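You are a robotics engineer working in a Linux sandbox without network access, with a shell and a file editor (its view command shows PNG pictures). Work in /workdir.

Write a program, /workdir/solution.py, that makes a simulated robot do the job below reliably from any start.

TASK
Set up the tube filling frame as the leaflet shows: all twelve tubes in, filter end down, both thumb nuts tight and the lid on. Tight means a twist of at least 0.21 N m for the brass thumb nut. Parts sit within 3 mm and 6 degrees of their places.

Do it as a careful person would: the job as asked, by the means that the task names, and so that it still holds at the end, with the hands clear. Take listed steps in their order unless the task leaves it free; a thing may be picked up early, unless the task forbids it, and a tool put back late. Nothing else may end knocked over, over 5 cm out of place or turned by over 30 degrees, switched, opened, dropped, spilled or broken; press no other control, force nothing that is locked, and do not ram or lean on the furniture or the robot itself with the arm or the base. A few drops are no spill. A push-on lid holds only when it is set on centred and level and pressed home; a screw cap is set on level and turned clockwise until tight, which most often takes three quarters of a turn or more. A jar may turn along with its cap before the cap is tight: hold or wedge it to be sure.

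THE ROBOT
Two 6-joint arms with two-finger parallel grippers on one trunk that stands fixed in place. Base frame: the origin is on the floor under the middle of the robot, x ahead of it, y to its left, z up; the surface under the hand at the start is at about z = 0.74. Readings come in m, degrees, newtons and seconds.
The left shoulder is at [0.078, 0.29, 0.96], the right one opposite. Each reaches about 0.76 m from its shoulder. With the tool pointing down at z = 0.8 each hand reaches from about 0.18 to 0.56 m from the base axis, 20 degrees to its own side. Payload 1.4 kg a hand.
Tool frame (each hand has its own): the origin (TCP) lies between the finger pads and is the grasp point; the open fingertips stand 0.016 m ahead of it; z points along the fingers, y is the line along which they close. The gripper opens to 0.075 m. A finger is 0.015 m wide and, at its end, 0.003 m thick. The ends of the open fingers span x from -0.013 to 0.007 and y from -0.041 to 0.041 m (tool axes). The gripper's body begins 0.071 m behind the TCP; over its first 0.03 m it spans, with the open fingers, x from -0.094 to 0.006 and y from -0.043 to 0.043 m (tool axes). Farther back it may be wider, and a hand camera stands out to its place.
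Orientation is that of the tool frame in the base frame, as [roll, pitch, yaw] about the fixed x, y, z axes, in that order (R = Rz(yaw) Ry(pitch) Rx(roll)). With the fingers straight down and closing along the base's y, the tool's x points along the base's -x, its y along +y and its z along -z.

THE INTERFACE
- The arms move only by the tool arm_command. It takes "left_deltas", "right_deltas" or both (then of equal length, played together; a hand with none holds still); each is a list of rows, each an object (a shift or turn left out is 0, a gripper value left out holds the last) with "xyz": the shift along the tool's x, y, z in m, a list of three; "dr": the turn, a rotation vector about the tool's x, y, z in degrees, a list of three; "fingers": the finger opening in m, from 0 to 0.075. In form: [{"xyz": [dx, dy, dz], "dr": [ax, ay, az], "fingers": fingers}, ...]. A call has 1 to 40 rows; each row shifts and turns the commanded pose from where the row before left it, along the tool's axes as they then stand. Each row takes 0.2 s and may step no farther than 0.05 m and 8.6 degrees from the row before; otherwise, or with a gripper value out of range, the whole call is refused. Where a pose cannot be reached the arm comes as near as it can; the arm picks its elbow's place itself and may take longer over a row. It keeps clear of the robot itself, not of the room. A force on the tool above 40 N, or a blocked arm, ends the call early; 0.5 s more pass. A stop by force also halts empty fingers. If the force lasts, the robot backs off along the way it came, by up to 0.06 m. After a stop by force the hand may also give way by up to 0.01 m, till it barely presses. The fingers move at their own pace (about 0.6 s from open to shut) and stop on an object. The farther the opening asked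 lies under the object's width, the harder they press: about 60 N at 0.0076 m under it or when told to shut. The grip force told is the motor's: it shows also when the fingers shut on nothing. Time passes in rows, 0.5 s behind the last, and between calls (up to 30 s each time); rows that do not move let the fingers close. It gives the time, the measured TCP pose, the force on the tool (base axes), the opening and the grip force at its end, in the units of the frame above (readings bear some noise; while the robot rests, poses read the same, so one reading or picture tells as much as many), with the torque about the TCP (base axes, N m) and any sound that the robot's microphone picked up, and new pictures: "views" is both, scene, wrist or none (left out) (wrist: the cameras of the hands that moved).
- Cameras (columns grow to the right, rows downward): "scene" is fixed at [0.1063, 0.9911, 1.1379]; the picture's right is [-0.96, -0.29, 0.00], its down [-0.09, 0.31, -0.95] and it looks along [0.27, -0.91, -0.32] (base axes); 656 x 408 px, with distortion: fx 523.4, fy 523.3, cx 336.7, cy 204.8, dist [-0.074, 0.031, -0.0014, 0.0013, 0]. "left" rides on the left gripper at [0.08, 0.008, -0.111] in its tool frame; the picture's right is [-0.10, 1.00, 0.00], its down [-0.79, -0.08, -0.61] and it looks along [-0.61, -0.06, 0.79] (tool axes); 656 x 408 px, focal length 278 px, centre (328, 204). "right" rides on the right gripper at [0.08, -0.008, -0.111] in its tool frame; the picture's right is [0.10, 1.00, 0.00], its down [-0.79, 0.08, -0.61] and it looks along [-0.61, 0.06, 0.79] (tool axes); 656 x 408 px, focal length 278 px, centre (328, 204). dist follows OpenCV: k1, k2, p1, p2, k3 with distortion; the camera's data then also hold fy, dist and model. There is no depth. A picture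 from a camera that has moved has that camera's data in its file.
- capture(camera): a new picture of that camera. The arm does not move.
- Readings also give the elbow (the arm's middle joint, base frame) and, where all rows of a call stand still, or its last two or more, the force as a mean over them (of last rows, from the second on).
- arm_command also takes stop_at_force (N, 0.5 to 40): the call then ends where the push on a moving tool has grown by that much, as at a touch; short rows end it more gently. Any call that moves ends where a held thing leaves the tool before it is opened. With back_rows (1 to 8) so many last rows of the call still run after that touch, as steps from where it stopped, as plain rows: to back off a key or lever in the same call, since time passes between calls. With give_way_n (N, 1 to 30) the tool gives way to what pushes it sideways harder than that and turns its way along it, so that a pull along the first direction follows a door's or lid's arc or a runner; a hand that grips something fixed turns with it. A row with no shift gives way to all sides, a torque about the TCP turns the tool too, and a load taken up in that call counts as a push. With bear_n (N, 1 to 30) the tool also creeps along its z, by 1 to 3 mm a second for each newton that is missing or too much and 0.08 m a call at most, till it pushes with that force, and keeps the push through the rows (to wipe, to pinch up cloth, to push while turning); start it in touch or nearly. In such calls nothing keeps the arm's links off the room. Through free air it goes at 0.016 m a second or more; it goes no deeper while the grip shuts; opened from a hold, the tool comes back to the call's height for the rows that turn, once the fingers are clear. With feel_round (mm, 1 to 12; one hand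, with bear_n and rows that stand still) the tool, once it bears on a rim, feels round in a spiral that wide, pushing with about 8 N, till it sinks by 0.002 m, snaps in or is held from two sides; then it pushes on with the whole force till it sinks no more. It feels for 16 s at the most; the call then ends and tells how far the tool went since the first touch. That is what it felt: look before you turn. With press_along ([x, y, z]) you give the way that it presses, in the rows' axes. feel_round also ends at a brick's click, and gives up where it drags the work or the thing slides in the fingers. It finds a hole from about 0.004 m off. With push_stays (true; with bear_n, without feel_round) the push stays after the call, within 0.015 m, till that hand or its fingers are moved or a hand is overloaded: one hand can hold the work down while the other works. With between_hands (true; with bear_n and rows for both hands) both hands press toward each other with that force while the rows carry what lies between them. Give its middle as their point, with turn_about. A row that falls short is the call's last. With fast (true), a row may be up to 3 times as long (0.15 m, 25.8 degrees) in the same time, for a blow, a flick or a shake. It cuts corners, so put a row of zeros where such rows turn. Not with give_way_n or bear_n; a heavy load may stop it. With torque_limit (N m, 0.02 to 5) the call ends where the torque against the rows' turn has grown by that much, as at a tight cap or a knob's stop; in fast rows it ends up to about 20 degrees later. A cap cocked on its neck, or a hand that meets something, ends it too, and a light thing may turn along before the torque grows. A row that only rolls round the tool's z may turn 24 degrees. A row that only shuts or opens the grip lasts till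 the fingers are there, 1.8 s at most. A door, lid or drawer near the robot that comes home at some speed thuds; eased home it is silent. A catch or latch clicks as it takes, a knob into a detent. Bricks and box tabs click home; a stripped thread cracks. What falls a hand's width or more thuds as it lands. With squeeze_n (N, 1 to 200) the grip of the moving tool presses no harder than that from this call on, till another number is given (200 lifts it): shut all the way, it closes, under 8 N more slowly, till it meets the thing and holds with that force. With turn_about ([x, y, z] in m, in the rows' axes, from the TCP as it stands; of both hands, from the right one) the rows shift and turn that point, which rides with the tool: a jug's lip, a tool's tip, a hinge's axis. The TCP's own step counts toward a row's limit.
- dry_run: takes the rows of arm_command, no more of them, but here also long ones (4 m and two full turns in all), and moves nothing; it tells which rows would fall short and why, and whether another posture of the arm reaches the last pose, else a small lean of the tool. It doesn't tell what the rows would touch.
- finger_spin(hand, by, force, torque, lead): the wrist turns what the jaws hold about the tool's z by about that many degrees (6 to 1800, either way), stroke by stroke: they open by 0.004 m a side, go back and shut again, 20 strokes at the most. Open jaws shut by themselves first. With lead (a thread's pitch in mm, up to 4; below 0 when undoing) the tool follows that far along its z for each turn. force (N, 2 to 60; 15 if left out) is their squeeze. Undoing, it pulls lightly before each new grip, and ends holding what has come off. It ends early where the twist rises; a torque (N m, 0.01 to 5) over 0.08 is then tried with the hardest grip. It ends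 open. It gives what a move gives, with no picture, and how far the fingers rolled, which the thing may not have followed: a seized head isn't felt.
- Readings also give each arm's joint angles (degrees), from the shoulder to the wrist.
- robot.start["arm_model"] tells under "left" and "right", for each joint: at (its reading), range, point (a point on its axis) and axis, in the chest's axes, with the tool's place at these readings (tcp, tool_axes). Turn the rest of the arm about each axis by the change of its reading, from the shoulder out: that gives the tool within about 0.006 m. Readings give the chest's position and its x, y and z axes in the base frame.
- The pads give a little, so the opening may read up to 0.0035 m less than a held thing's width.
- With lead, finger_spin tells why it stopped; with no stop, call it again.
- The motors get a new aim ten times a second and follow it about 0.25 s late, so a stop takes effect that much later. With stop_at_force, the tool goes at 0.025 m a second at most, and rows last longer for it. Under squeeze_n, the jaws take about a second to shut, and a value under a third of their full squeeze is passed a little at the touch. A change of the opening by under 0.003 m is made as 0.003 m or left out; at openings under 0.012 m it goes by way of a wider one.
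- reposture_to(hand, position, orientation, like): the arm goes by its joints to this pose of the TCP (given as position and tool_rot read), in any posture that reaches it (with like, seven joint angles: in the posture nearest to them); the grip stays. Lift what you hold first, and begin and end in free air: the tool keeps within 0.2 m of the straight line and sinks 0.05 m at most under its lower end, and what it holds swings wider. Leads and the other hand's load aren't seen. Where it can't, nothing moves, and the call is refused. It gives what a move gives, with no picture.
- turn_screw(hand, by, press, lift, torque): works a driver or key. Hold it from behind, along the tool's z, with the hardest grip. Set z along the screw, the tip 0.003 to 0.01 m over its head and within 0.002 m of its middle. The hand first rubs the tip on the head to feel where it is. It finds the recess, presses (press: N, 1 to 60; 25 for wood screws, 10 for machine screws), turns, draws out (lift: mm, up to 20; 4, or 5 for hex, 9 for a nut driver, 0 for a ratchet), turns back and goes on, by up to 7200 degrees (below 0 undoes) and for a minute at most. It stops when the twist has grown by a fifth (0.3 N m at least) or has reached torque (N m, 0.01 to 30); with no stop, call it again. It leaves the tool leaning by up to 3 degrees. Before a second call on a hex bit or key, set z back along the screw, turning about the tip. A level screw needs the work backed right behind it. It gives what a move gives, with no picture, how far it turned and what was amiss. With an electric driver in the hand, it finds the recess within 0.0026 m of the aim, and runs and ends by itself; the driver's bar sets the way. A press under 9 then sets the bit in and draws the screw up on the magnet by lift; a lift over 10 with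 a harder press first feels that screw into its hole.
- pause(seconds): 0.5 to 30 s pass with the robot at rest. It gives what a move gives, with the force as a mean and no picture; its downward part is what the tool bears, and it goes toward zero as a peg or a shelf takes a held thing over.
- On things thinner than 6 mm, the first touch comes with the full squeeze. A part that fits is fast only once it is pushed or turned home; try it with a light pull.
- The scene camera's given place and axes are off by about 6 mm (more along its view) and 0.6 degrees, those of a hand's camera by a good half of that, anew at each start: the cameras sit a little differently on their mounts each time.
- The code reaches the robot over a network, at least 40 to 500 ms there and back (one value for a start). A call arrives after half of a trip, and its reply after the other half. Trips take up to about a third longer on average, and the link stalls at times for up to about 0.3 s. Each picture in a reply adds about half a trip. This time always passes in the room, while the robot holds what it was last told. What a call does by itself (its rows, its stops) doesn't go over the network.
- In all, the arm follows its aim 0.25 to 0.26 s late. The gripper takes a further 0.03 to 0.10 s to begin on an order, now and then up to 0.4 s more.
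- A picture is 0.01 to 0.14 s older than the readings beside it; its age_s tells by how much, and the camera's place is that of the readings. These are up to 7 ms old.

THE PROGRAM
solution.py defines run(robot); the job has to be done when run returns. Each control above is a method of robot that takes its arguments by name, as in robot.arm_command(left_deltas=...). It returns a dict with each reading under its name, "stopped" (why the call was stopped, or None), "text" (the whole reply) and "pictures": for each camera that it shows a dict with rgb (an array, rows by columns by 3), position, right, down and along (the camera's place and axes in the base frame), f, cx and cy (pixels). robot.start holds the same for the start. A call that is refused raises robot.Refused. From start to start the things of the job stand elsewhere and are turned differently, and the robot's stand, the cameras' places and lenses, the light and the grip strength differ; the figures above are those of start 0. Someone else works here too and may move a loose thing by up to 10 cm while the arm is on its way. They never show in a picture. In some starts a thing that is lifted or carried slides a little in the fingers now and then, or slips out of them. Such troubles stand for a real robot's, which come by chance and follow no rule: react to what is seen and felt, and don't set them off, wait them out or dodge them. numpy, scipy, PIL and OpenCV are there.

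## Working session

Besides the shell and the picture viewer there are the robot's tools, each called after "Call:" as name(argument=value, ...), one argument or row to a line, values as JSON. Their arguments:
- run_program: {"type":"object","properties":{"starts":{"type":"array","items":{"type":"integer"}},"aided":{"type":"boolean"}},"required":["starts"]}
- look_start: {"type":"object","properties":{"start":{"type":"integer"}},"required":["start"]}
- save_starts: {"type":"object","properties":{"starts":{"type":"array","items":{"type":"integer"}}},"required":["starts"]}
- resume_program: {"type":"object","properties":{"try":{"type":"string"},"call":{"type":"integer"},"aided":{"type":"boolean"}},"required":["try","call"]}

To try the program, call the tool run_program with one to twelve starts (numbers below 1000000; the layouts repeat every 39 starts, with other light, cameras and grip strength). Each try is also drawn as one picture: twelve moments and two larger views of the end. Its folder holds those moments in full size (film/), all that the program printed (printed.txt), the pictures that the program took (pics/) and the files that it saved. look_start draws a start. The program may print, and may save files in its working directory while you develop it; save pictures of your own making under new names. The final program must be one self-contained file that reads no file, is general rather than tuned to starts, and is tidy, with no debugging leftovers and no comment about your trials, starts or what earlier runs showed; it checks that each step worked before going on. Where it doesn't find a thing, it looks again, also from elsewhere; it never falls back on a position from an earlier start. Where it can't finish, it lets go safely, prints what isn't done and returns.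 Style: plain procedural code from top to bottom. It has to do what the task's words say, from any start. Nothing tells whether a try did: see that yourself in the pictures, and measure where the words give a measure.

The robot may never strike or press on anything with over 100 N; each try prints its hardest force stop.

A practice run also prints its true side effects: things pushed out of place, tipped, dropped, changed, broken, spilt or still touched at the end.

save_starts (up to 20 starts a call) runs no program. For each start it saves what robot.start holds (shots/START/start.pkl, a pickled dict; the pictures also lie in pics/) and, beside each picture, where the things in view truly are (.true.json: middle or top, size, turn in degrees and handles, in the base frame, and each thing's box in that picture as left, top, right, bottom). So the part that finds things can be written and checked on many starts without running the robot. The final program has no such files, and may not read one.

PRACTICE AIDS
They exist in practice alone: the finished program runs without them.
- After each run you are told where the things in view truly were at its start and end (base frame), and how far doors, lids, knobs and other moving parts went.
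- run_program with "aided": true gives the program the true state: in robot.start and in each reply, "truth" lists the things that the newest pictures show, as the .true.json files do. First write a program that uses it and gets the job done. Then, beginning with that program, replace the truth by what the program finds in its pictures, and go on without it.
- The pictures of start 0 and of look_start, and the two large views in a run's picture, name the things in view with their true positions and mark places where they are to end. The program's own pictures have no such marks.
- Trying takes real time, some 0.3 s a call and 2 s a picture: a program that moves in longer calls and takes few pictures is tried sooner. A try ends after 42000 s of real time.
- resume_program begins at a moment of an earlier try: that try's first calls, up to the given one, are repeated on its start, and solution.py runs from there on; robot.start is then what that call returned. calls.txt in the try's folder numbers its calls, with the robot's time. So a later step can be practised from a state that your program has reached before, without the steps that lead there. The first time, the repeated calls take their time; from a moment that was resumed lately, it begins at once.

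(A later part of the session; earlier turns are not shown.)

```bash
cd /workdir; cat src/g_job.py src/h_end.py
```

```text
# ---------------------------------------------------------------- handling

SQUEEZE = {"base": 200, "pad": 200, "block": 200, "tray": 200, "tube": 22, "sleeve": 20, "nut": 20, "lid": 20}


def make_room(hand, poses):
    """Note where a hand is going to work, and park the other one if it is near."""
    angles = true_joints(hand, np.vstack([shift(0, 0, 60) @ np.array(poses), poses]))
    S["posture"] = hand, angles[len(poses)]
    if arm_gap(hand, np.vstack([line(angles_now(hand), angles[0]), angles])).min() < 50:
        park(OTHER[hand])


def approach(hand, name, offset, opening):
    """Go over a pose given on a part, and look. Gives whether the part is still as it was thought to be."""
    expected, root = where(name), S["parent"][name] or name
    make_room(hand, [expected @ offset])
    view = observe(travel(hand, above(hand, expected @ offset, opening), opening, look=True))
    if not view["shown"] & {name, root}:
        locate(root)
        make_room(hand, [expected @ offset])
        travel(hand, above(hand, expected @ offset, opening), opening)
    points = part_points(name)
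    return length(apply(where(name), points) - apply(expected, points)).max() < 8


def come_down(hand, goal, within=1.2, heights=(12,)):
    travel(hand, shift(0, 0, heights[0]) @ goal)
    for height, lower in zip(heights, heights[1:] + (0,)):
        settle(hand, shift(0, 0, height) @ goal, within=within)
        slide(hand, shift(0, 0, lower) @ goal, 6, rest=2)
    for _ in range(2):
        miss = (goal - tool(hand))[:3, 3]
        if miss[2] < -1.2 or length(miss[:2]) > 2 * within:
            creep(hand, (0, 0, 0), miss * (0.6, 0.6, 1 if miss[2] < 0 else 0.5))


def grip(hand, name, firmly=False):
    """Shut the fingers, and check by their opening that the part is between them."""
    set_fingers(hand, 0, 6, squeeze_n=200 if firmly else SQUEEZE[kind(name)])
    if not -4.5 < S["opening"][hand] - WIDTH[kind(name)] < 3 + 12 * abs(tool(hand)[2, 1]):
        gap = S["opening"][hand]
        S["doubted"].add(name)
        set_fingers(hand, OPENING[kind(name)], 4)
        raise RuntimeError(f"the fingers met {gap:.0f} mm instead of the {kind(name)}")


def pick(hand, name, grasp):
    """Take a part and lift it clear. Gives whether it was still there to be taken."""
    taking, holding = grasp
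    if not approach(hand, name, taking, OPENING[kind(name)]):
        return False
    come_down(hand, where(name) @ taking, heights=(30, 8) if kind(name) in ("tube", "sleeve") else (14,))
    grip(hand, name)
    held = inverse(holding) @ taking @ inverse(tool(hand)) @ where(name)
    held[1, 3] -= (held @ holding)[1, 3]
    lean = abs(np.arcsin(taking[2, 1])) / DEG
    set_pose(name, hand, tool(hand) @ held, spread((1 + lean / 4, 1, 1 + lean / 4), (1, 0.7, 1 + lean / 4)), tool(hand))
    S["hold"][name] = holding
    slide(hand, shift(0, 0, 30 if kind(name) == "tube" else 15) @ tool(hand), 8, afresh=MASS[kind(name)] > 0.1)
    check_hold(hand, name, rise(hand, look=True))
    return True


def check_hold(hand, name, view):
    """Check by the opening and by a picture that a part is in the hand; in doubt, the other hand has a look."""
    if S["opening"][hand] < WIDTH[kind(name)] - 5:
        raise RuntimeError(f"the {kind(name)} has slipped out")
    if name not in observe(view)["shown"] | view["hidden"] and name not in look_at_part(name)["shown"]:
        S["doubted"].add(name)
        raise RuntimeError(f"the {kind(name)} doesn't sit in the hand as it should")
    return view


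def let_go(hand, name, parent, pose, deviations):
    """Open the fingers, draw back and look. Till the part shows at this pose, it is in doubt."""
    set_pose(name, parent, pose, deviations)
    S["doubted"].add(name)
    set_fingers(hand, OPENING[kind(name)] - 3 * (name in TUBES), 4)
    observe(rise(hand, look=True))


def put_on_table(hand, name, onward, keep_clear=None):
    """Set a held part down. One that hangs askew is set down as it was taken, which brings it level."""
    holds, as_meant = holds_on(name)
    costs = np.array([IMPOSSIBLE * (name in S["doubted"]), 1 if as_meant else 6])
    _, _, hold, spot = stage_plan(name, {hand: (holds, costs)}, onward, keep_clear)
    if spot is None:
        raise RuntimeError(f"no room to set the {kind(name)} down")
    make_room(hand, [spot @ holds[hold]])
    view = travel(hand, above(hand, spot @ holds[hold], S["opening"][hand]), look=True)
    if hold and not as_meant:
        set_pose(name, hand, tool(hand) @ inverse(holds[hold]), spread(3, 3))
    else:
        observe(view)
    come_down(hand, shift(0, 0, -1) @ spot @ inverse(S["pose"][name]), 1.5)
    pose = where(name)
    let_go(hand, name, None, flat(pose[0, 3], pose[1, 3], heading(pose)), on_table(2, 2))


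def hole_points(name):
    """The points of a part that have to meet a post or a hole."""
    return np.array([(x, 0.0, 0.0) for x in (POSTS if name in LONG_PARTS + ("lid",) else (0,))])


def seat_errors(name, seat):
    """How far a held part's hole points are from its seat: sideways and upward."""
    misses = apply(where(name), hole_points(name)) - apply(where(SEATS[kind(name)][0]) @ seat, hole_points(name))
    return length(misses[:, :2]).max(), misses[:, 2].max()


def line_up(hand, name, seat, height, nudge):
    """Bring a held part over its seat, by pictures of both hands."""
    for attempt in range(5):
        goal = shift(*nudge, height) @ where(SEATS[kind(name)][0]) @ seat @ inverse(S["pose"][name])
        if settle(hand, goal, S["pose"][name][:3, 3], 0.7, 0.5 if len(hole_points(name)) > 1 else 1.2) and attempt > 0:
            return
        if attempt < 4:
            check_hold(hand, name, picture(hand))
        if attempt == 0:
            watch_over(hand, name, seat)


def watch_over(hand, name, seat):
    """Look at a held part and its seat with the other hand, across the line of sight of the hand that holds it."""
    support, _, _, depth = SEATS[kind(name)]
    heights = (-75, -35, 0, 20) if name in LONG_PARTS else (-5, 5, 15, 25, 35)
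    round_about = [(x, y, depth + z) for z in heights for x, y in ((-7, 0), (7, 0), (0, -7), (0, 7))]
    points = apply(where(support) @ seat, (hole_points(name)[:, None] + round_about).reshape(-1, 3))
    across = points.mean(0) - (tool(hand) @ S["mount"][hand])[:3, 3]
    view = look_at(points, ("base", support, name), [OTHER[hand]], across)
    if not view["shown"] & {"base", support}:
        locate("base")
    return view


def thread(hand, name, seat):
    """Start a held part onto its posts or into its hole; where it stands on the edge, lift it and try beside."""
    depth = SEATS[kind(name)][3]
    push = min(depth + 1, 12 if name in LONG_PARTS else 9)
    lead = S["lead"].setdefault((hand, kind(name)), 0.4 * unit((where(name) - SHOULDER[hand])[:2, 3]))
    for attempt in range(12):
        nudge = 0.4 * np.sqrt(max(attempt - 2, 0)) * np.array([np.cos(2.4 * attempt), np.sin(2.4 * attempt)])
        line_up(hand, name, seat, depth + 3.5, nudge + lead)
        sink = seat_errors(name, seat)[1] - depth + push
        view = slide(hand, shift(0, 0, -sink) @ tool(hand), 2.5, rest=2, look=True)
        loosen(name, spread(1.5, 1.5), tool(hand))
        check_hold(hand, name, view)
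        watch_over(hand, name, seat)
        sideways, height = seat_errors(name, seat)
        if sideways < 3.5 and height < depth - 0.55 * push:
            lead *= 0.9
            return
        lead[:] = np.clip(lead - 0.3 * (where(name) - where(SEATS[kind(name)][0]) @ seat)[:2, 3].clip(-2, 2), -1.5, 1.5)
        slide(hand, shift(0, 0, depth + 6 - height) @ tool(hand), 4, afresh=True)
        loosen(name, spread(1, 1), tool(hand))
    raise RuntimeError(f"the {kind(name)} doesn't go onto its place")


def put_in_frame(hand, name):
    """Seat a held part. Gives False if this hold doesn't allow it."""
    support, _, _, depth = SEATS[kind(name)]
    holds, as_meant = holds_on(name)
    costs, drops = seat_costs(hand, name, seat_poses(name), holds[:1 + as_meant], obstacles())
    costs[:, 1:] += 1
    if (costs.min() >= IMPOSSIBLE or name in S["doubted"]) and name not in TUBES:
        return False
    place, _, spin = best(costs)
    seat, drop = free_seats(name)[place] @ symmetries(name)[spin], drops[best(costs)]

    def goal(height):
        return shift(0, 0, height) @ where(support) @ seat @ inverse(S["pose"][name])

    make_room(hand, [goal(0), goal(depth)])
    view = check_hold(hand, name, travel(hand, above(hand, goal(depth + 8), S["opening"][hand]), look=True))
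    if not view["shown"] & {"base", support}:
        watch_over(hand, name, seat)
    travel(hand, goal(depth + 8))
    thread(hand, name, seat)
    press = 6 if name == "lid" else 1
    slide(hand, shift(0, 0, drop - press - seat_errors(name, seat)[1]) @ tool(hand), 5, stop_at_force=28)
    let_go(hand, name, support, where(support) @ seat, spread(0.8 if kind(name) == "tube" else 0.3, (0.4, 0.4, 1.5)))
    return True


def tow(name, post, way, path):
    """Tow a flat part by a fingertip in its post hole, or the base by its post."""
    maps = obstacles(family(name))
    path = tow_cost(name, post, path, maps)[1]
    start, end = tow_ends(post, path)
    _, hand, hold = tow_hold(name, start, end, maps)
    if hand is None:
        raise RuntimeError(f"no hand can tow the {kind(name)}")
    hold = inverse(where(name)) @ hold
    make_room(hand, [shift(*(end - start)) @ where(name) @ hold])
    if not approach(hand, name, shift(0, 0, 6) @ hold, OPENING["base"] * (name == "base")):
        return
    begin_at = where(name) @ hold
    if name == "base":
        come_down(hand, begin_at)
        grip(hand, name)
    else:
        come_down(hand, shift(*-way, 2) @ begin_at, 0.8, (5,))
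        slide(hand, shift(*begin_at[:2, 3] - way - tool(hand)[:2, 3], -9) @ tool(hand), 3)
    try:
        haul(hand, end - start + 3 * way * (name != "base"), name == "base")
    finally:
        gone = (tool(hand) - begin_at)[:2, 3]
        pose = flat(*path[int(np.clip(gone @ way / TOW_STEP + 0.5, 0, len(path) - 1))])
        set_pose(name, None, shift(*start + gone - apply(pose, (post, 0, 0))[:2]) @ pose, on_table(8, 14))
        if name == "base":
            set_fingers(hand, OPENING["base"], 4)
    if name != "base":
        slide(hand, shift(0, 0, 22) @ tool(hand), 6, afresh=True)
    if name not in observe(rise(hand, look=True))["shown"]:
        locate(name)


def haul(hand, stretch, lifting):
    """Walk the hand over a level stretch, lifting the end of what it grips or else pressing its fingertip in."""
    start, distance, way = tool(hand), length(stretch), unit(stretch)
    bear(hand, np.array((0, 0, 6) if lifting else (*3 * way, -3)))
    if lifting and (tool(hand) - start)[2, 3] < 7:
        bear(hand, np.array((0, 0, 8.5)))
    marks = [-np.inf] * 3 + [0]
    while marks[-1] < distance - 5 and marks[-1] > marks[-4] + 8:
        goal = shift(*min(distance, marks[-1] + 25) * way, 3 if lifting else (tool(hand) - start)[2, 3]) @ start
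        slide(hand, goal, 8, rest=0)
        marks.append((tool(hand) - start)[:2, 3] @ way)
    if lifting:
        slide(hand, shift(0, 0, (start - tool(hand))[2, 3]) @ tool(hand), 8, rest=0)
    bear(hand, np.zeros(3))


def draw_in(name):
    """Bring a nut in from beyond the usual grasps. The hand lies on its side and pinches the rim of the head.

    The nut hangs askew in this pinch, so the fingers open by stages. They leave it with the head midway between them.
    """
    _, hand, hold, stretch = pinch_plan(name)
    if hand is None:
        raise RuntimeError("the nut is out of reach")
    back = shift(*25 * unit(stretch))
    if not approach(hand, name, inverse(where(name)) @ back @ upright(name) @ hold, PINCH_OPENING):
        return
    come_down(hand, back @ upright(name) @ hold)
    observe(picture(hand))
    start = upright(name) @ hold
    slide(hand, start, 3, rest=2)
    settle(hand, start, (1, 0, 16), 1.2)
    try:
        set_fingers(hand, 0, 6, squeeze_n=SQUEEZE["nut"])
        if not 9 < S["opening"][hand] < 16:
            raise RuntimeError("the fingers have missed the nut's rim")
        for step in ((0, 0, 5), (*stretch, 5), (*stretch, 1)):
            slide(hand, shift(*step) @ start, 4, rest=2)
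    finally:
        for opening in (16, PINCH_OPENING):
            set_fingers(hand, opening, 4)
        gone = (tool(hand) - start)[:2, 3]
        set_pose(name, None, shift(*gone) @ where(name), on_table(2, 6))
        settle(hand, shift(*gone + 3 * unit(stretch), 1) @ start, (1, 0, 16), 1.2)
        slide(hand, back @ shift(*gone, 2) @ start, 5)
    if name not in observe(rise(hand, look=True))["shown"]:
        locate(name)


def set_aside(name, onward, keep_clear):
    """Move a part out of an area. Gives whether a hand can do that."""
    _, hand, grasp = relay_plan(name, onward, keep_clear)
    if hand and pick(hand, name, grasp):
        put_on_table(hand, name, onward, keep_clear)
    return hand is not None


def tow_or_clear(name, moves, blockers):
    """Take the first step of a plan of tows: set aside what is in its way, else tow."""
    onward, margin = (grasp_costs, 60) if name == "base" else (onward_costs, 25)
    if not blockers:
        tow(name, *moves[0])
    elif not any(set_aside(other, onward(other), swept(name, moves, margin)) for other in blockers):
        raise RuntimeError(f"the way of the {name} can't be cleared")


def bring_in(name):
    """One step toward having a part in reach that no hand can take where it is."""
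    moves, blockers = fetch_plan(name) if name in LONG_PARTS else ([], [])
    if moves:
        return tow_or_clear(name, moves, blockers)
    lane, neighbours = lane_to(name)
    if any(set_aside(other, onward_costs(other), lane) for other in neighbours):
        return
    if neighbours and reach_to(neighbours[0]) < reach_to(name) - 30:
        bring_in(neighbours[0])
    elif name in NUTS and where(name)[2, 2] > 0.9:
        draw_in(name)
    else:
        raise RuntimeError(f"the {kind(name)} is out of reach")


def station_base():
    """One step toward having the base where the hands can work on it. Gives whether it is there."""
    moves, blockers = tow_plan("base", station_costs, lambda pose, maps: 0)
    if moves:
        tow_or_clear("base", moves, blockers)
    return not moves


def advance(name):
    """One step toward having a part in the frame. Gives whether it is there."""
    if seated(name):
        return True
    hand = carrier(name)
    if hand:
        if not put_in_frame(hand, name):
            put_on_table(hand, name, onward_costs(name))
        return False
    cost, hand, grasp = direct_plan(name)
    if cost >= IMPOSSIBLE:
        _, hand, grasp = relay_plan(name, onward_costs(name))
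    if hand:
        pick(hand, name, grasp)
    else:
        bring_in(name)
    return False


def free_hand(hand):
    """After a mishap: give up what has left the fingers, and bring the hand into free air."""
    for name in children(hand):
        if S["opening"][hand] < WIDTH[kind(name)] - 5 or "left the tool" in (S["reply"]["stopped"] or ""):
            forget(name)
    if not children(hand) and 3 < S["opening"][hand] < 60 and S["reply"][hand + "_finger_force"] > 3:
        set_fingers(hand, S["opening"][hand] + 12, 4)
    rise(hand)


def recover():
    for hand in sorted(SIDE, key=children, reverse=True):
        free_hand(hand)


def persist(step, *arguments):
    """Repeat a step till it tells that it is done, recovering from mishaps and making sure of parts in doubt."""
    S["failures"], shaken = [], False
    for _ in range(30):
        try:
            if shaken:
                recover()
            shaken = False
            clear_doubts()
            if step(*arguments):
                return
        except RuntimeError as mishap:
            print("Trying again:", mishap)
            shaken = True
            S["failures"].append(S["posture"])
            if len(S["failures"]) > 5:
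                raise
    raise RuntimeError("the work doesn't come to an end")


def next_tube():
    shoulder = SHOULDER[nearer_hand("rack")][:3, 3]
    return min((name for name in TUBES if not seated(name)), key=lambda name: length(where(name)[:3, 3] - shoulder))


# ---------------------------------------------------------------- nuts, lid and the whole job

TRAY_PLATE, PITCH, STROKE_OPENING = 9, 1.25, 39
# torques in N m, as read: of a nut that is down, and the most that the wrist's friction takes
DOWN_TWIST, MOST_FRICTION = 0.15, 0.13
# torques beyond that friction: the aim, what will do where the grip slips, and the limit
TWIST, LEAST_TWIST, TWIST_LIMIT = 0.32, 0.25, 0.55


def stroke_plan(name):
    """The longest clockwise turn that a hand can give a nut: its cost, the hand, and the tool's poses about the nut.

    A nearly straight arm holds its height badly, so it is only used where nothing else will do.
    """
    maps, centre, plans = obstacles([name]), upright(name), [(np.inf, None, None)]
    for hand, tilt, (least_bend, toll) in itertools.product(SIDE, (0, 8, 16, 25, 35, 45), ((47, 0), (41, 1), (0, 3))):
        tools = turn(2, azimuth(hand, centre) + np.arange(100, -101, -5) * DEG) @ gripping(-2, 16.5, 0, tilt)
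        angles = true_joints(hand, centre @ tools)
        good = ((pose_costs(hand, centre @ tools, STROKE_OPENING, maps) < IMPOSSIBLE)
                & (joint_room(hand, angles) > 3 * DEG) & (angles[:, 2] > least_bend * DEG))
        tools = tools[max(np.split(np.arange(len(good)), np.flatnonzero(~good)), key=len)[1:]]
        if len(tools) > 6 and pose_costs(hand, shift(0, 0, 40) @ centre @ tools[len(tools) // 2]) < IMPOSSIBLE:
            plans.append((30 / len(tools) + tilt / 40 + toll, hand, tools))
    return min(plans, key=lambda plan: plan[0])


def nut_gap(name):
    return (where(name) - where("tray"))[2, 3] - TRAY_PLATE


def swing(hand, name, tools, end, speed=40, **options):
    """Turn the hand about a nut, from the nearest of these poses to the one with this number."""
    start = (tools[:, :3, :3] * tool(hand)[:3, :3]).sum((1, 2)).argmax()
    numbers = np.r_[np.arange(start, end, 1 if end > start else -1)[1:], end]
    angles = true_joints(hand, upright(name) @ tools[numbers])
    return follow(hand, [np.vstack([angles_now(hand), angles])], speed, **options)


def stroke(hand, name, tools, enough=None):
    """Grip a nut and turn it. Gives how far the hand turned, and the torques that it felt.

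    A light grip turns it in one go, and slips once it is down. Where a torque is asked for, a firm grip turns it
    step by step, till that has been felt twice.
    """
    observe(swing(hand, name, tools, 0, look=True, rest=2))
    for _ in range(3):
        settle(hand, upright(name) @ tools[0], within=1.2)
        if abs(upright(name) @ tools[0] - tool(hand))[2, 3] < 3:
            break
    grip(hand, name, bool(enough))
    start, twists = tool(hand), [0]
    try:
        for end in range(1, len(tools)) if enough else [len(tools) - 1]:
            swing(hand, name, tools, end, 5 if enough else 40, torque_limit=TWIST_LIMIT)
            twists.append(S["reply"][hand + "_torque"][2])
            if enough and sorted(twists)[-2] > enough:
                break
    except RuntimeError:
        twists.append(TWIST_LIMIT * ("torque" in (S["reply"]["stopped"] or "")))
    set_fingers(hand, STROKE_OPENING, 3)
    turned = (heading(start) - heading(tool(hand)) + 0.5) % (2 * np.pi) - 0.5
    S["pose"][name][2, 3] -= np.clip(nut_gap(name), 0, PITCH * max(turned, 0) / (2 * np.pi))
    loosen(name, spread(0, (0, 0, 0.5)))
    return turned, twists[1:]


def run_down(hand, name, tools):
    """Turn a nut till it is felt or seen to be down. Gives the torque that the wrist's friction took."""
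    left, twists = np.inf, []
    while left > 0 and not (twists and twists[-1] > DOWN_TWIST and nut_gap(name) < 1):
        turned, felt = stroke(hand, name, tools)
        left, twists = min(left - max(turned, 0.5), 2 * np.pi * (nut_gap(name) / PITCH + 1.5)), twists + felt
    return min(np.median(twists), MOST_FRICTION)


def tighten(name):
    """Screw a nut down, first putting it back if it has come off. Gives whether it is tight on the tray."""
    if not advance(name):
        return False
    _, hand, tools = stroke_plan(name)
    if hand is None:
        raise RuntimeError("no hand can turn the nut")
    middle = len(tools) // 2
    make_room(hand, upright(name) @ tools)
    if not approach(hand, name, inverse(where(name)) @ upright(name) @ tools[middle], STROKE_OPENING):
        return False
    come_down(hand, upright(name) @ tools[middle])
    friction, twists = run_down(hand, name, tools), [0]
    for _ in range(2 + 80 // len(tools)):
        twists = sorted(twists + stroke(hand, name, tools, friction + TWIST)[1])
        if twists[-2] > friction + TWIST:
            break
    observe(swing(hand, name, tools, middle, look=True, rest=2))
    rise(hand)
    if twists[-2] < friction + LEAST_TWIST or nut_gap(name) > 2:
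        raise RuntimeError("the nut doesn't come tight")
    return True


def assemble(done):
    """Do the leaflet's steps, and note each one that is done."""
    if "survey" not in done:
        survey()
        done.append("survey")
    for step in STEPS[len(done):]:
        if step == "base":
            persist(station_base)
        elif step.startswith("tight"):
            persist(tighten, step[6:])
        else:
            persist(advance, next_tube() if kind(step) == "tube" else step)
        done.append(step)


def withdraw(hand):
    """Set down what a hand still holds, and take it away from the work."""
    free_hand(hand)
    for name in children(hand):
        put_on_table(hand, name, grasp_costs(name))
    park(hand)


STEPS = ["survey", "base", "pad", "block"] + TUBES + SLEEVES + ["tray"] + NUTS + ["tight " + n for n in NUTS] + ["lid"]


def run(robot):
    begin(robot)
    done = []
    try:
        assemble(done)
    except RuntimeError as mishap:
        print("Giving up:", mishap, "- not done:", ", ".join(STEPS[len(done):]))
    for hand in sorted(SIDE, key=children, reverse=True):
        try:
            withdraw(hand)
        except RuntimeError as mishap:
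            print(f"The {hand} hand isn't clear:", mishap)
```

```bash
cd /workdir; cat src/d_move.py; cat /tmp/sv_a.txt /tmp/sv_b.txt
```

```text
# ---------------------------------------------------------------- moving

FRICTION = np.array([0.03, 0.22, 0.1, 0.4, 0.36, 0.45]) * DEG
STIFFNESS = np.array([80, 80, 80, 10, 10, 10])
ELBOW_SCATTER = 0.22 * DEG


def pointing(x, y, z, yaw, tilt=0, lean=0):
    """A tool pose with the fingers down, tilted away from the camera and leaning toward one finger (degrees)."""
    return shift(x, y, z) @ turn(2, yaw * DEG) @ turn(1, (180 - tilt) * DEG) @ turn(0, lean * DEG)


def control(name, **arguments):
    try:
        note_readings(getattr(S["robot"], name)(**arguments))
    except S["robot"].Refused as refusal:
        raise RuntimeError(f"the robot refuses: {refusal}") from refusal
    return S["reply"]


def command(hand, aims, fingers=None, look=False, **options):
    """Send rows that lead the commanded pose through these joint readings."""
    for start in range(0, len(aims), 40):
        poses = link_frames(hand, np.vstack([S["aim"][hand], aims[start:start + 40]]))[6]
        steps = [to_step(step) for step in inverse(poses[:-1]) @ poses[1:]]
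        rows = [dict(xyz=(step[3:] / 1000).round(7).tolist(), dr=(step[:3] / DEG).round(5).tolist()) for step in steps]
        if fingers is not None and start == 0:
            rows[0]["fingers"] = fingers / 1000
        views = "wrist" if look and start + 40 >= len(aims) else "none"
        reply = control("arm_command", **{hand + "_deltas": rows}, views=views, **options)
        S["aim"][hand] = aims[start:start + 40][-1]
        if reply["stopped"] or "out of reach" in reply["text"]:
            S["aim"][hand], S["slack"][hand], S["bias"][hand] = S["joints"][hand], np.zeros(6), np.zeros(6)
            if not reply["stopped"]:
                # as after a stop, make the commanded pose the measured one
                control("reposture_to", hand=hand, position=reply[hand + "_position"],
                        orientation=reply[hand + "_tool_rot"], like=reply[hand + "_joint angles"])
            if reply["stopped"] or np.any(np.round(steps, 6)):
                raise RuntimeError(reply["stopped"] or "out of reach")
    return picture(hand, reply["pictures"]) if look else None


def picture(hand, pictures=()):
    if hand not in pictures:
        pictures = S["robot"].capture(camera=hand)["pictures"]
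    return make_view(hand, pictures[hand])


def set_fingers(hand, opening, rows=2, look=False, **options):
    return command(hand, np.tile(S["aim"][hand], (rows, 1)), opening, look, **options)


def timed(hand, leg, speed):
    """One posture for each row of a leg, easing in and out."""
    poses = link_frames(hand, leg)[6]
    turns = np.arccos((((poses[1:, :3, :3] * poses[:-1, :3, :3]).sum((1, 2)) - 1) / 2).clip(-1, 1))
    gaps = np.maximum(length(np.diff(poses[:, :3, 3], axis=0)) / speed, turns / (min(7.5, 0.4 * speed) * DEG))
    gaps = np.maximum(gaps, abs(np.diff(leg, axis=0)).max(1) / (8 * DEG))
    progress = np.r_[0, np.cumsum(gaps + 1e-9)]
    for count in itertools.count(1):
        paces = np.minimum(1, np.minimum(np.arange(count) + 1, count - np.arange(count)) / 3)
        if paces.sum() >= progress[-1]:
            marks = np.cumsum(paces) / paces.sum() * progress[-1]
            return np.array([np.interp(marks, progress, column) for column in leg.T]).T


def drive(hand, readings, bias=None, rest=1, **options):
    """Move through joint readings, the first being the present ones, aiming ahead of the joints' friction.

    The aim keeps its present offset from the readings, unless another is given for the end.
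    """
    offset, slack, aims = S["aim"][hand] - S["slack"][hand] - readings[0], S["slack"][hand], []
    offsets = np.linspace(offset, offset if bias is None else bias, len(readings))
    for before, after, offset in zip(readings, readings[1:], offsets[1:]):
        slack = np.where(abs(after - before) > 0.01 * DEG, FRICTION * np.sign(after - before), slack)
        aims.append(after + offset + slack)
    S["slack"][hand] = slack
    return command(hand, np.array(aims + aims[-1:] * rest), **options)


def droop(hand, joints):
    """How far the aim has to lie beyond these readings to bear the hand's load."""
    return -gravity_torques(hand, joints, loads(hand)) / STIFFNESS


def learn_bias(hand):
    """At rest in free air, note how far the readings stay behind the aim."""
    lag = S["aim"][hand] - S["slack"][hand] - S["joints"][hand] - droop(hand, S["joints"][hand])
    S["bias"][hand] = (S["bias"][hand] + lag.clip(-3 * DEG, 3 * DEG)) / 2


def follow(hand, legs, speeds=40, afresh=False, **options):
    """Move along legs of true joint angles at so many mm a row. Afresh, the aim sheds what a touch has added."""
    angles = np.vstack([legs[0][:1]] + [timed(hand, *each) for each in zip(legs, np.broadcast_to(speeds, len(legs)))])
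    if joint_room(hand, angles).min() < min(-4 * DEG, joint_room(hand, angles[0]) - 3 * DEG):
        raise RuntimeError(f"the {hand} arm can't reach there")
    readings = np.array([readings_at(hand, each) for each in angles])
    return drive(hand, readings, S["bias"][hand] + droop(hand, readings[-1]) if afresh else None, **options)


def slide(hand, goal, speed=12, **options):
    """Move the tool straight to a pose."""
    return follow(hand, [straight(hand, tool(hand), goal)], speed, **options)


def travel(hand, goal, opening=None, look=False):
    """Move the tool to a pose by a free way, slowly near things. The fingers change their opening only in free air."""
    legs = route(hand, goal, S["opening"][hand] if opening is None else max(opening, S["opening"][hand]))
    legs = [(leg, speed) for leg, speed in zip(legs, [24] + [30 if children(hand) else 42] * (len(legs) - 2) + [16])
            if abs(leg[-1] - leg[0]).max() > 0.02 * DEG]
    if opening is not None and abs(opening - S["opening"][hand]) > 2 and len(legs) > 1:
        follow(hand, *zip(legs.pop(0)), rest=0)
    if not legs:
        return set_fingers(hand, opening, look=look)
    view = follow(hand, *zip(*legs), True, rest=2, fingers=opening, look=look)
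    learn_bias(hand)
    return view


def rise(hand, look=False):
    """Take the hand and its load up into free air."""
    return travel(hand, above(hand, tool(hand), S["opening"][hand]), look=look)


def levers(hand, point):
    """How a point of the tool moves with each joint."""
    pose, jacobian = true_tool(hand, S["joints"][hand])
    twists = jacobian[:, ARM_SLOT[hand]][:, OFFSET]
    return np.cross(twists[:3].T, apply(pose, point)).T + twists[3:]


def bear(hand, force, point=(0, 0, 0)):
    """Stay in place and push with a force in N, by aiming as far beyond as the soft joints give."""
    joints = S["joints"][hand]
    bias = S["bias"][hand] + droop(hand, joints) + force @ levers(hand, point) / 1000 / STIFFNESS
    drive(hand, np.tile(joints, (6, 1)), bias)


def creep(hand, point, miss):
    """Shift a point of the tool a little in free air, sparing the sticky wrist joints."""
    if S["reply"][hand + "_contact_force"][2] > 10:
        raise RuntimeError(f"the {hand} hand has met something")
    arm = levers(hand, point)[:, :3]
    change = np.pad(np.linalg.solve(arm.T @ arm + 25 ** 2 * np.eye(3), arm.T @ miss), (0, 3))
    if abs(change).max() > 15 * DEG:
        raise RuntimeError(f"the {hand} hand is far from its aim")
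    drive(hand, S["joints"][hand] + np.linspace(0, change, 2 + int(length(miss) / 4)), rest=0)


def settle(hand, goal, point=(0, 0, 0), within=1.0, turned=1.5):
    """Correct the tool till a point of it is where the goal has it. Gives whether it was there already.

    The elbow comes to rest somewhere else after every move, so its share of the miss is only partly made up for.
    """
    for attempt in range(5):
        miss, scatter = apply(goal, point) - apply(tool(hand), point), ELBOW_SCATTER * levers(hand, point)[:, 2]
        weighted = np.linalg.solve(within ** 2 * np.diag([1, 1, 4]) + np.outer(scatter, scatter), miss)
        if length(to_step(inverse(tool(hand)) @ goal)[:3]) > turned * DEG and attempt < 3:
            slide(hand, goal, 4, rest=2)
        elif miss @ weighted > 1:
            creep(hand, point, 0.9 * miss - 0.35 * scatter * (scatter @ weighted))
        else:
            return attempt == 0
    return False


def park(hand):
    goal = pointing(230, 440 * SIDE[hand], 270, 35 * SIDE[hand])
    if length(tool(hand)[:3, 3] - goal[:3, 3]) > 40:
        travel(hand, goal)


# ---------------------------------------------------------------- looking

# x, y, z, yaw, tilt and lean of the left hand; the right one mirrors them
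SURVEY = ((290, 130, 245, -5, 0, 0), (440, 110, 215, -20, 18, 0), (480, 330, 215, -70, 15, -12),
          (520, 380, 215, 15, 22, 0), (340, 230, 215, 60, 0, 10), (280, 440, 235, -10, -6, 0))


def fit_all(view, names):
    view["shares"].update({name: fit(view, name) for name in list(names)})


def missing():
    return [name for name in PARTS[:10] if name not in S["pose"]]


def pin_room(name):
    """Pictures tell only how things lie to each other. Take one part's pose as given, lest all drift off the map."""
    jacobian = where_with_jacobian(name)[1]
    cross = S["cov"] @ jacobian.T
    shrink(cross, jacobian @ cross, np.diag(spread((90, 90, 0.1), (0.7, 0.7, 100)) ** -2))


def survey():
    """Look over the table with both hands, find all parts and learn the errors of the arms."""
    S["ground"] = with_robot(160)
    for hand in SIDE:
        fit(make_view(hand, S["robot"].start["pictures"][hand]), hand)
    for hand in SIDE:
        fit(set_fingers(hand, 0, 5, look=True, squeeze_n=10), hand)
    prior, views = remember(), []
    park("right")
    for hand, side in SIDE.items():
        for x, y, z, yaw, tilt, lean in SURVEY[::side]:
            views.append(travel(hand, pointing(x, side * y, z, side * yaw, tilt, side * lean), look=True))
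        park(hand)
    for number, play in enumerate((8, 4, 1, 1)):
        S["fits"].clear()
        for view in views:
            age_filter(view["hand"], np.inf, play)
            fit_all(view, S["pose"])
            for name in missing():
                if name in ("block", "pad", "lid", "base") and number < 3:
                    note_camera(view)
                    detect([view], name)
            note_camera(view)
        if number == 2:
            map_table(views)
            for name, _ in itertools.product(missing(), range(3)):
                if name not in S["pose"]:
                    detect(views, name)
        else:
            solve_afresh(views, prior, max(1, play / 2))
    map_table(views)
    for name in children(None)[:1]:
        pin_room(name)


195 1,1,1 missing [] worst 1 tray
196 1,1,1 missing [] worst 1 block
197 1,1,1 missing [] worst 0 tray
214 .8,1,1.2 missing [] worst 10 lid
215 .8,1,1.2 missing [] worst 7 pad
216 .8,1,1.2 missing [] worst 0 pad
```

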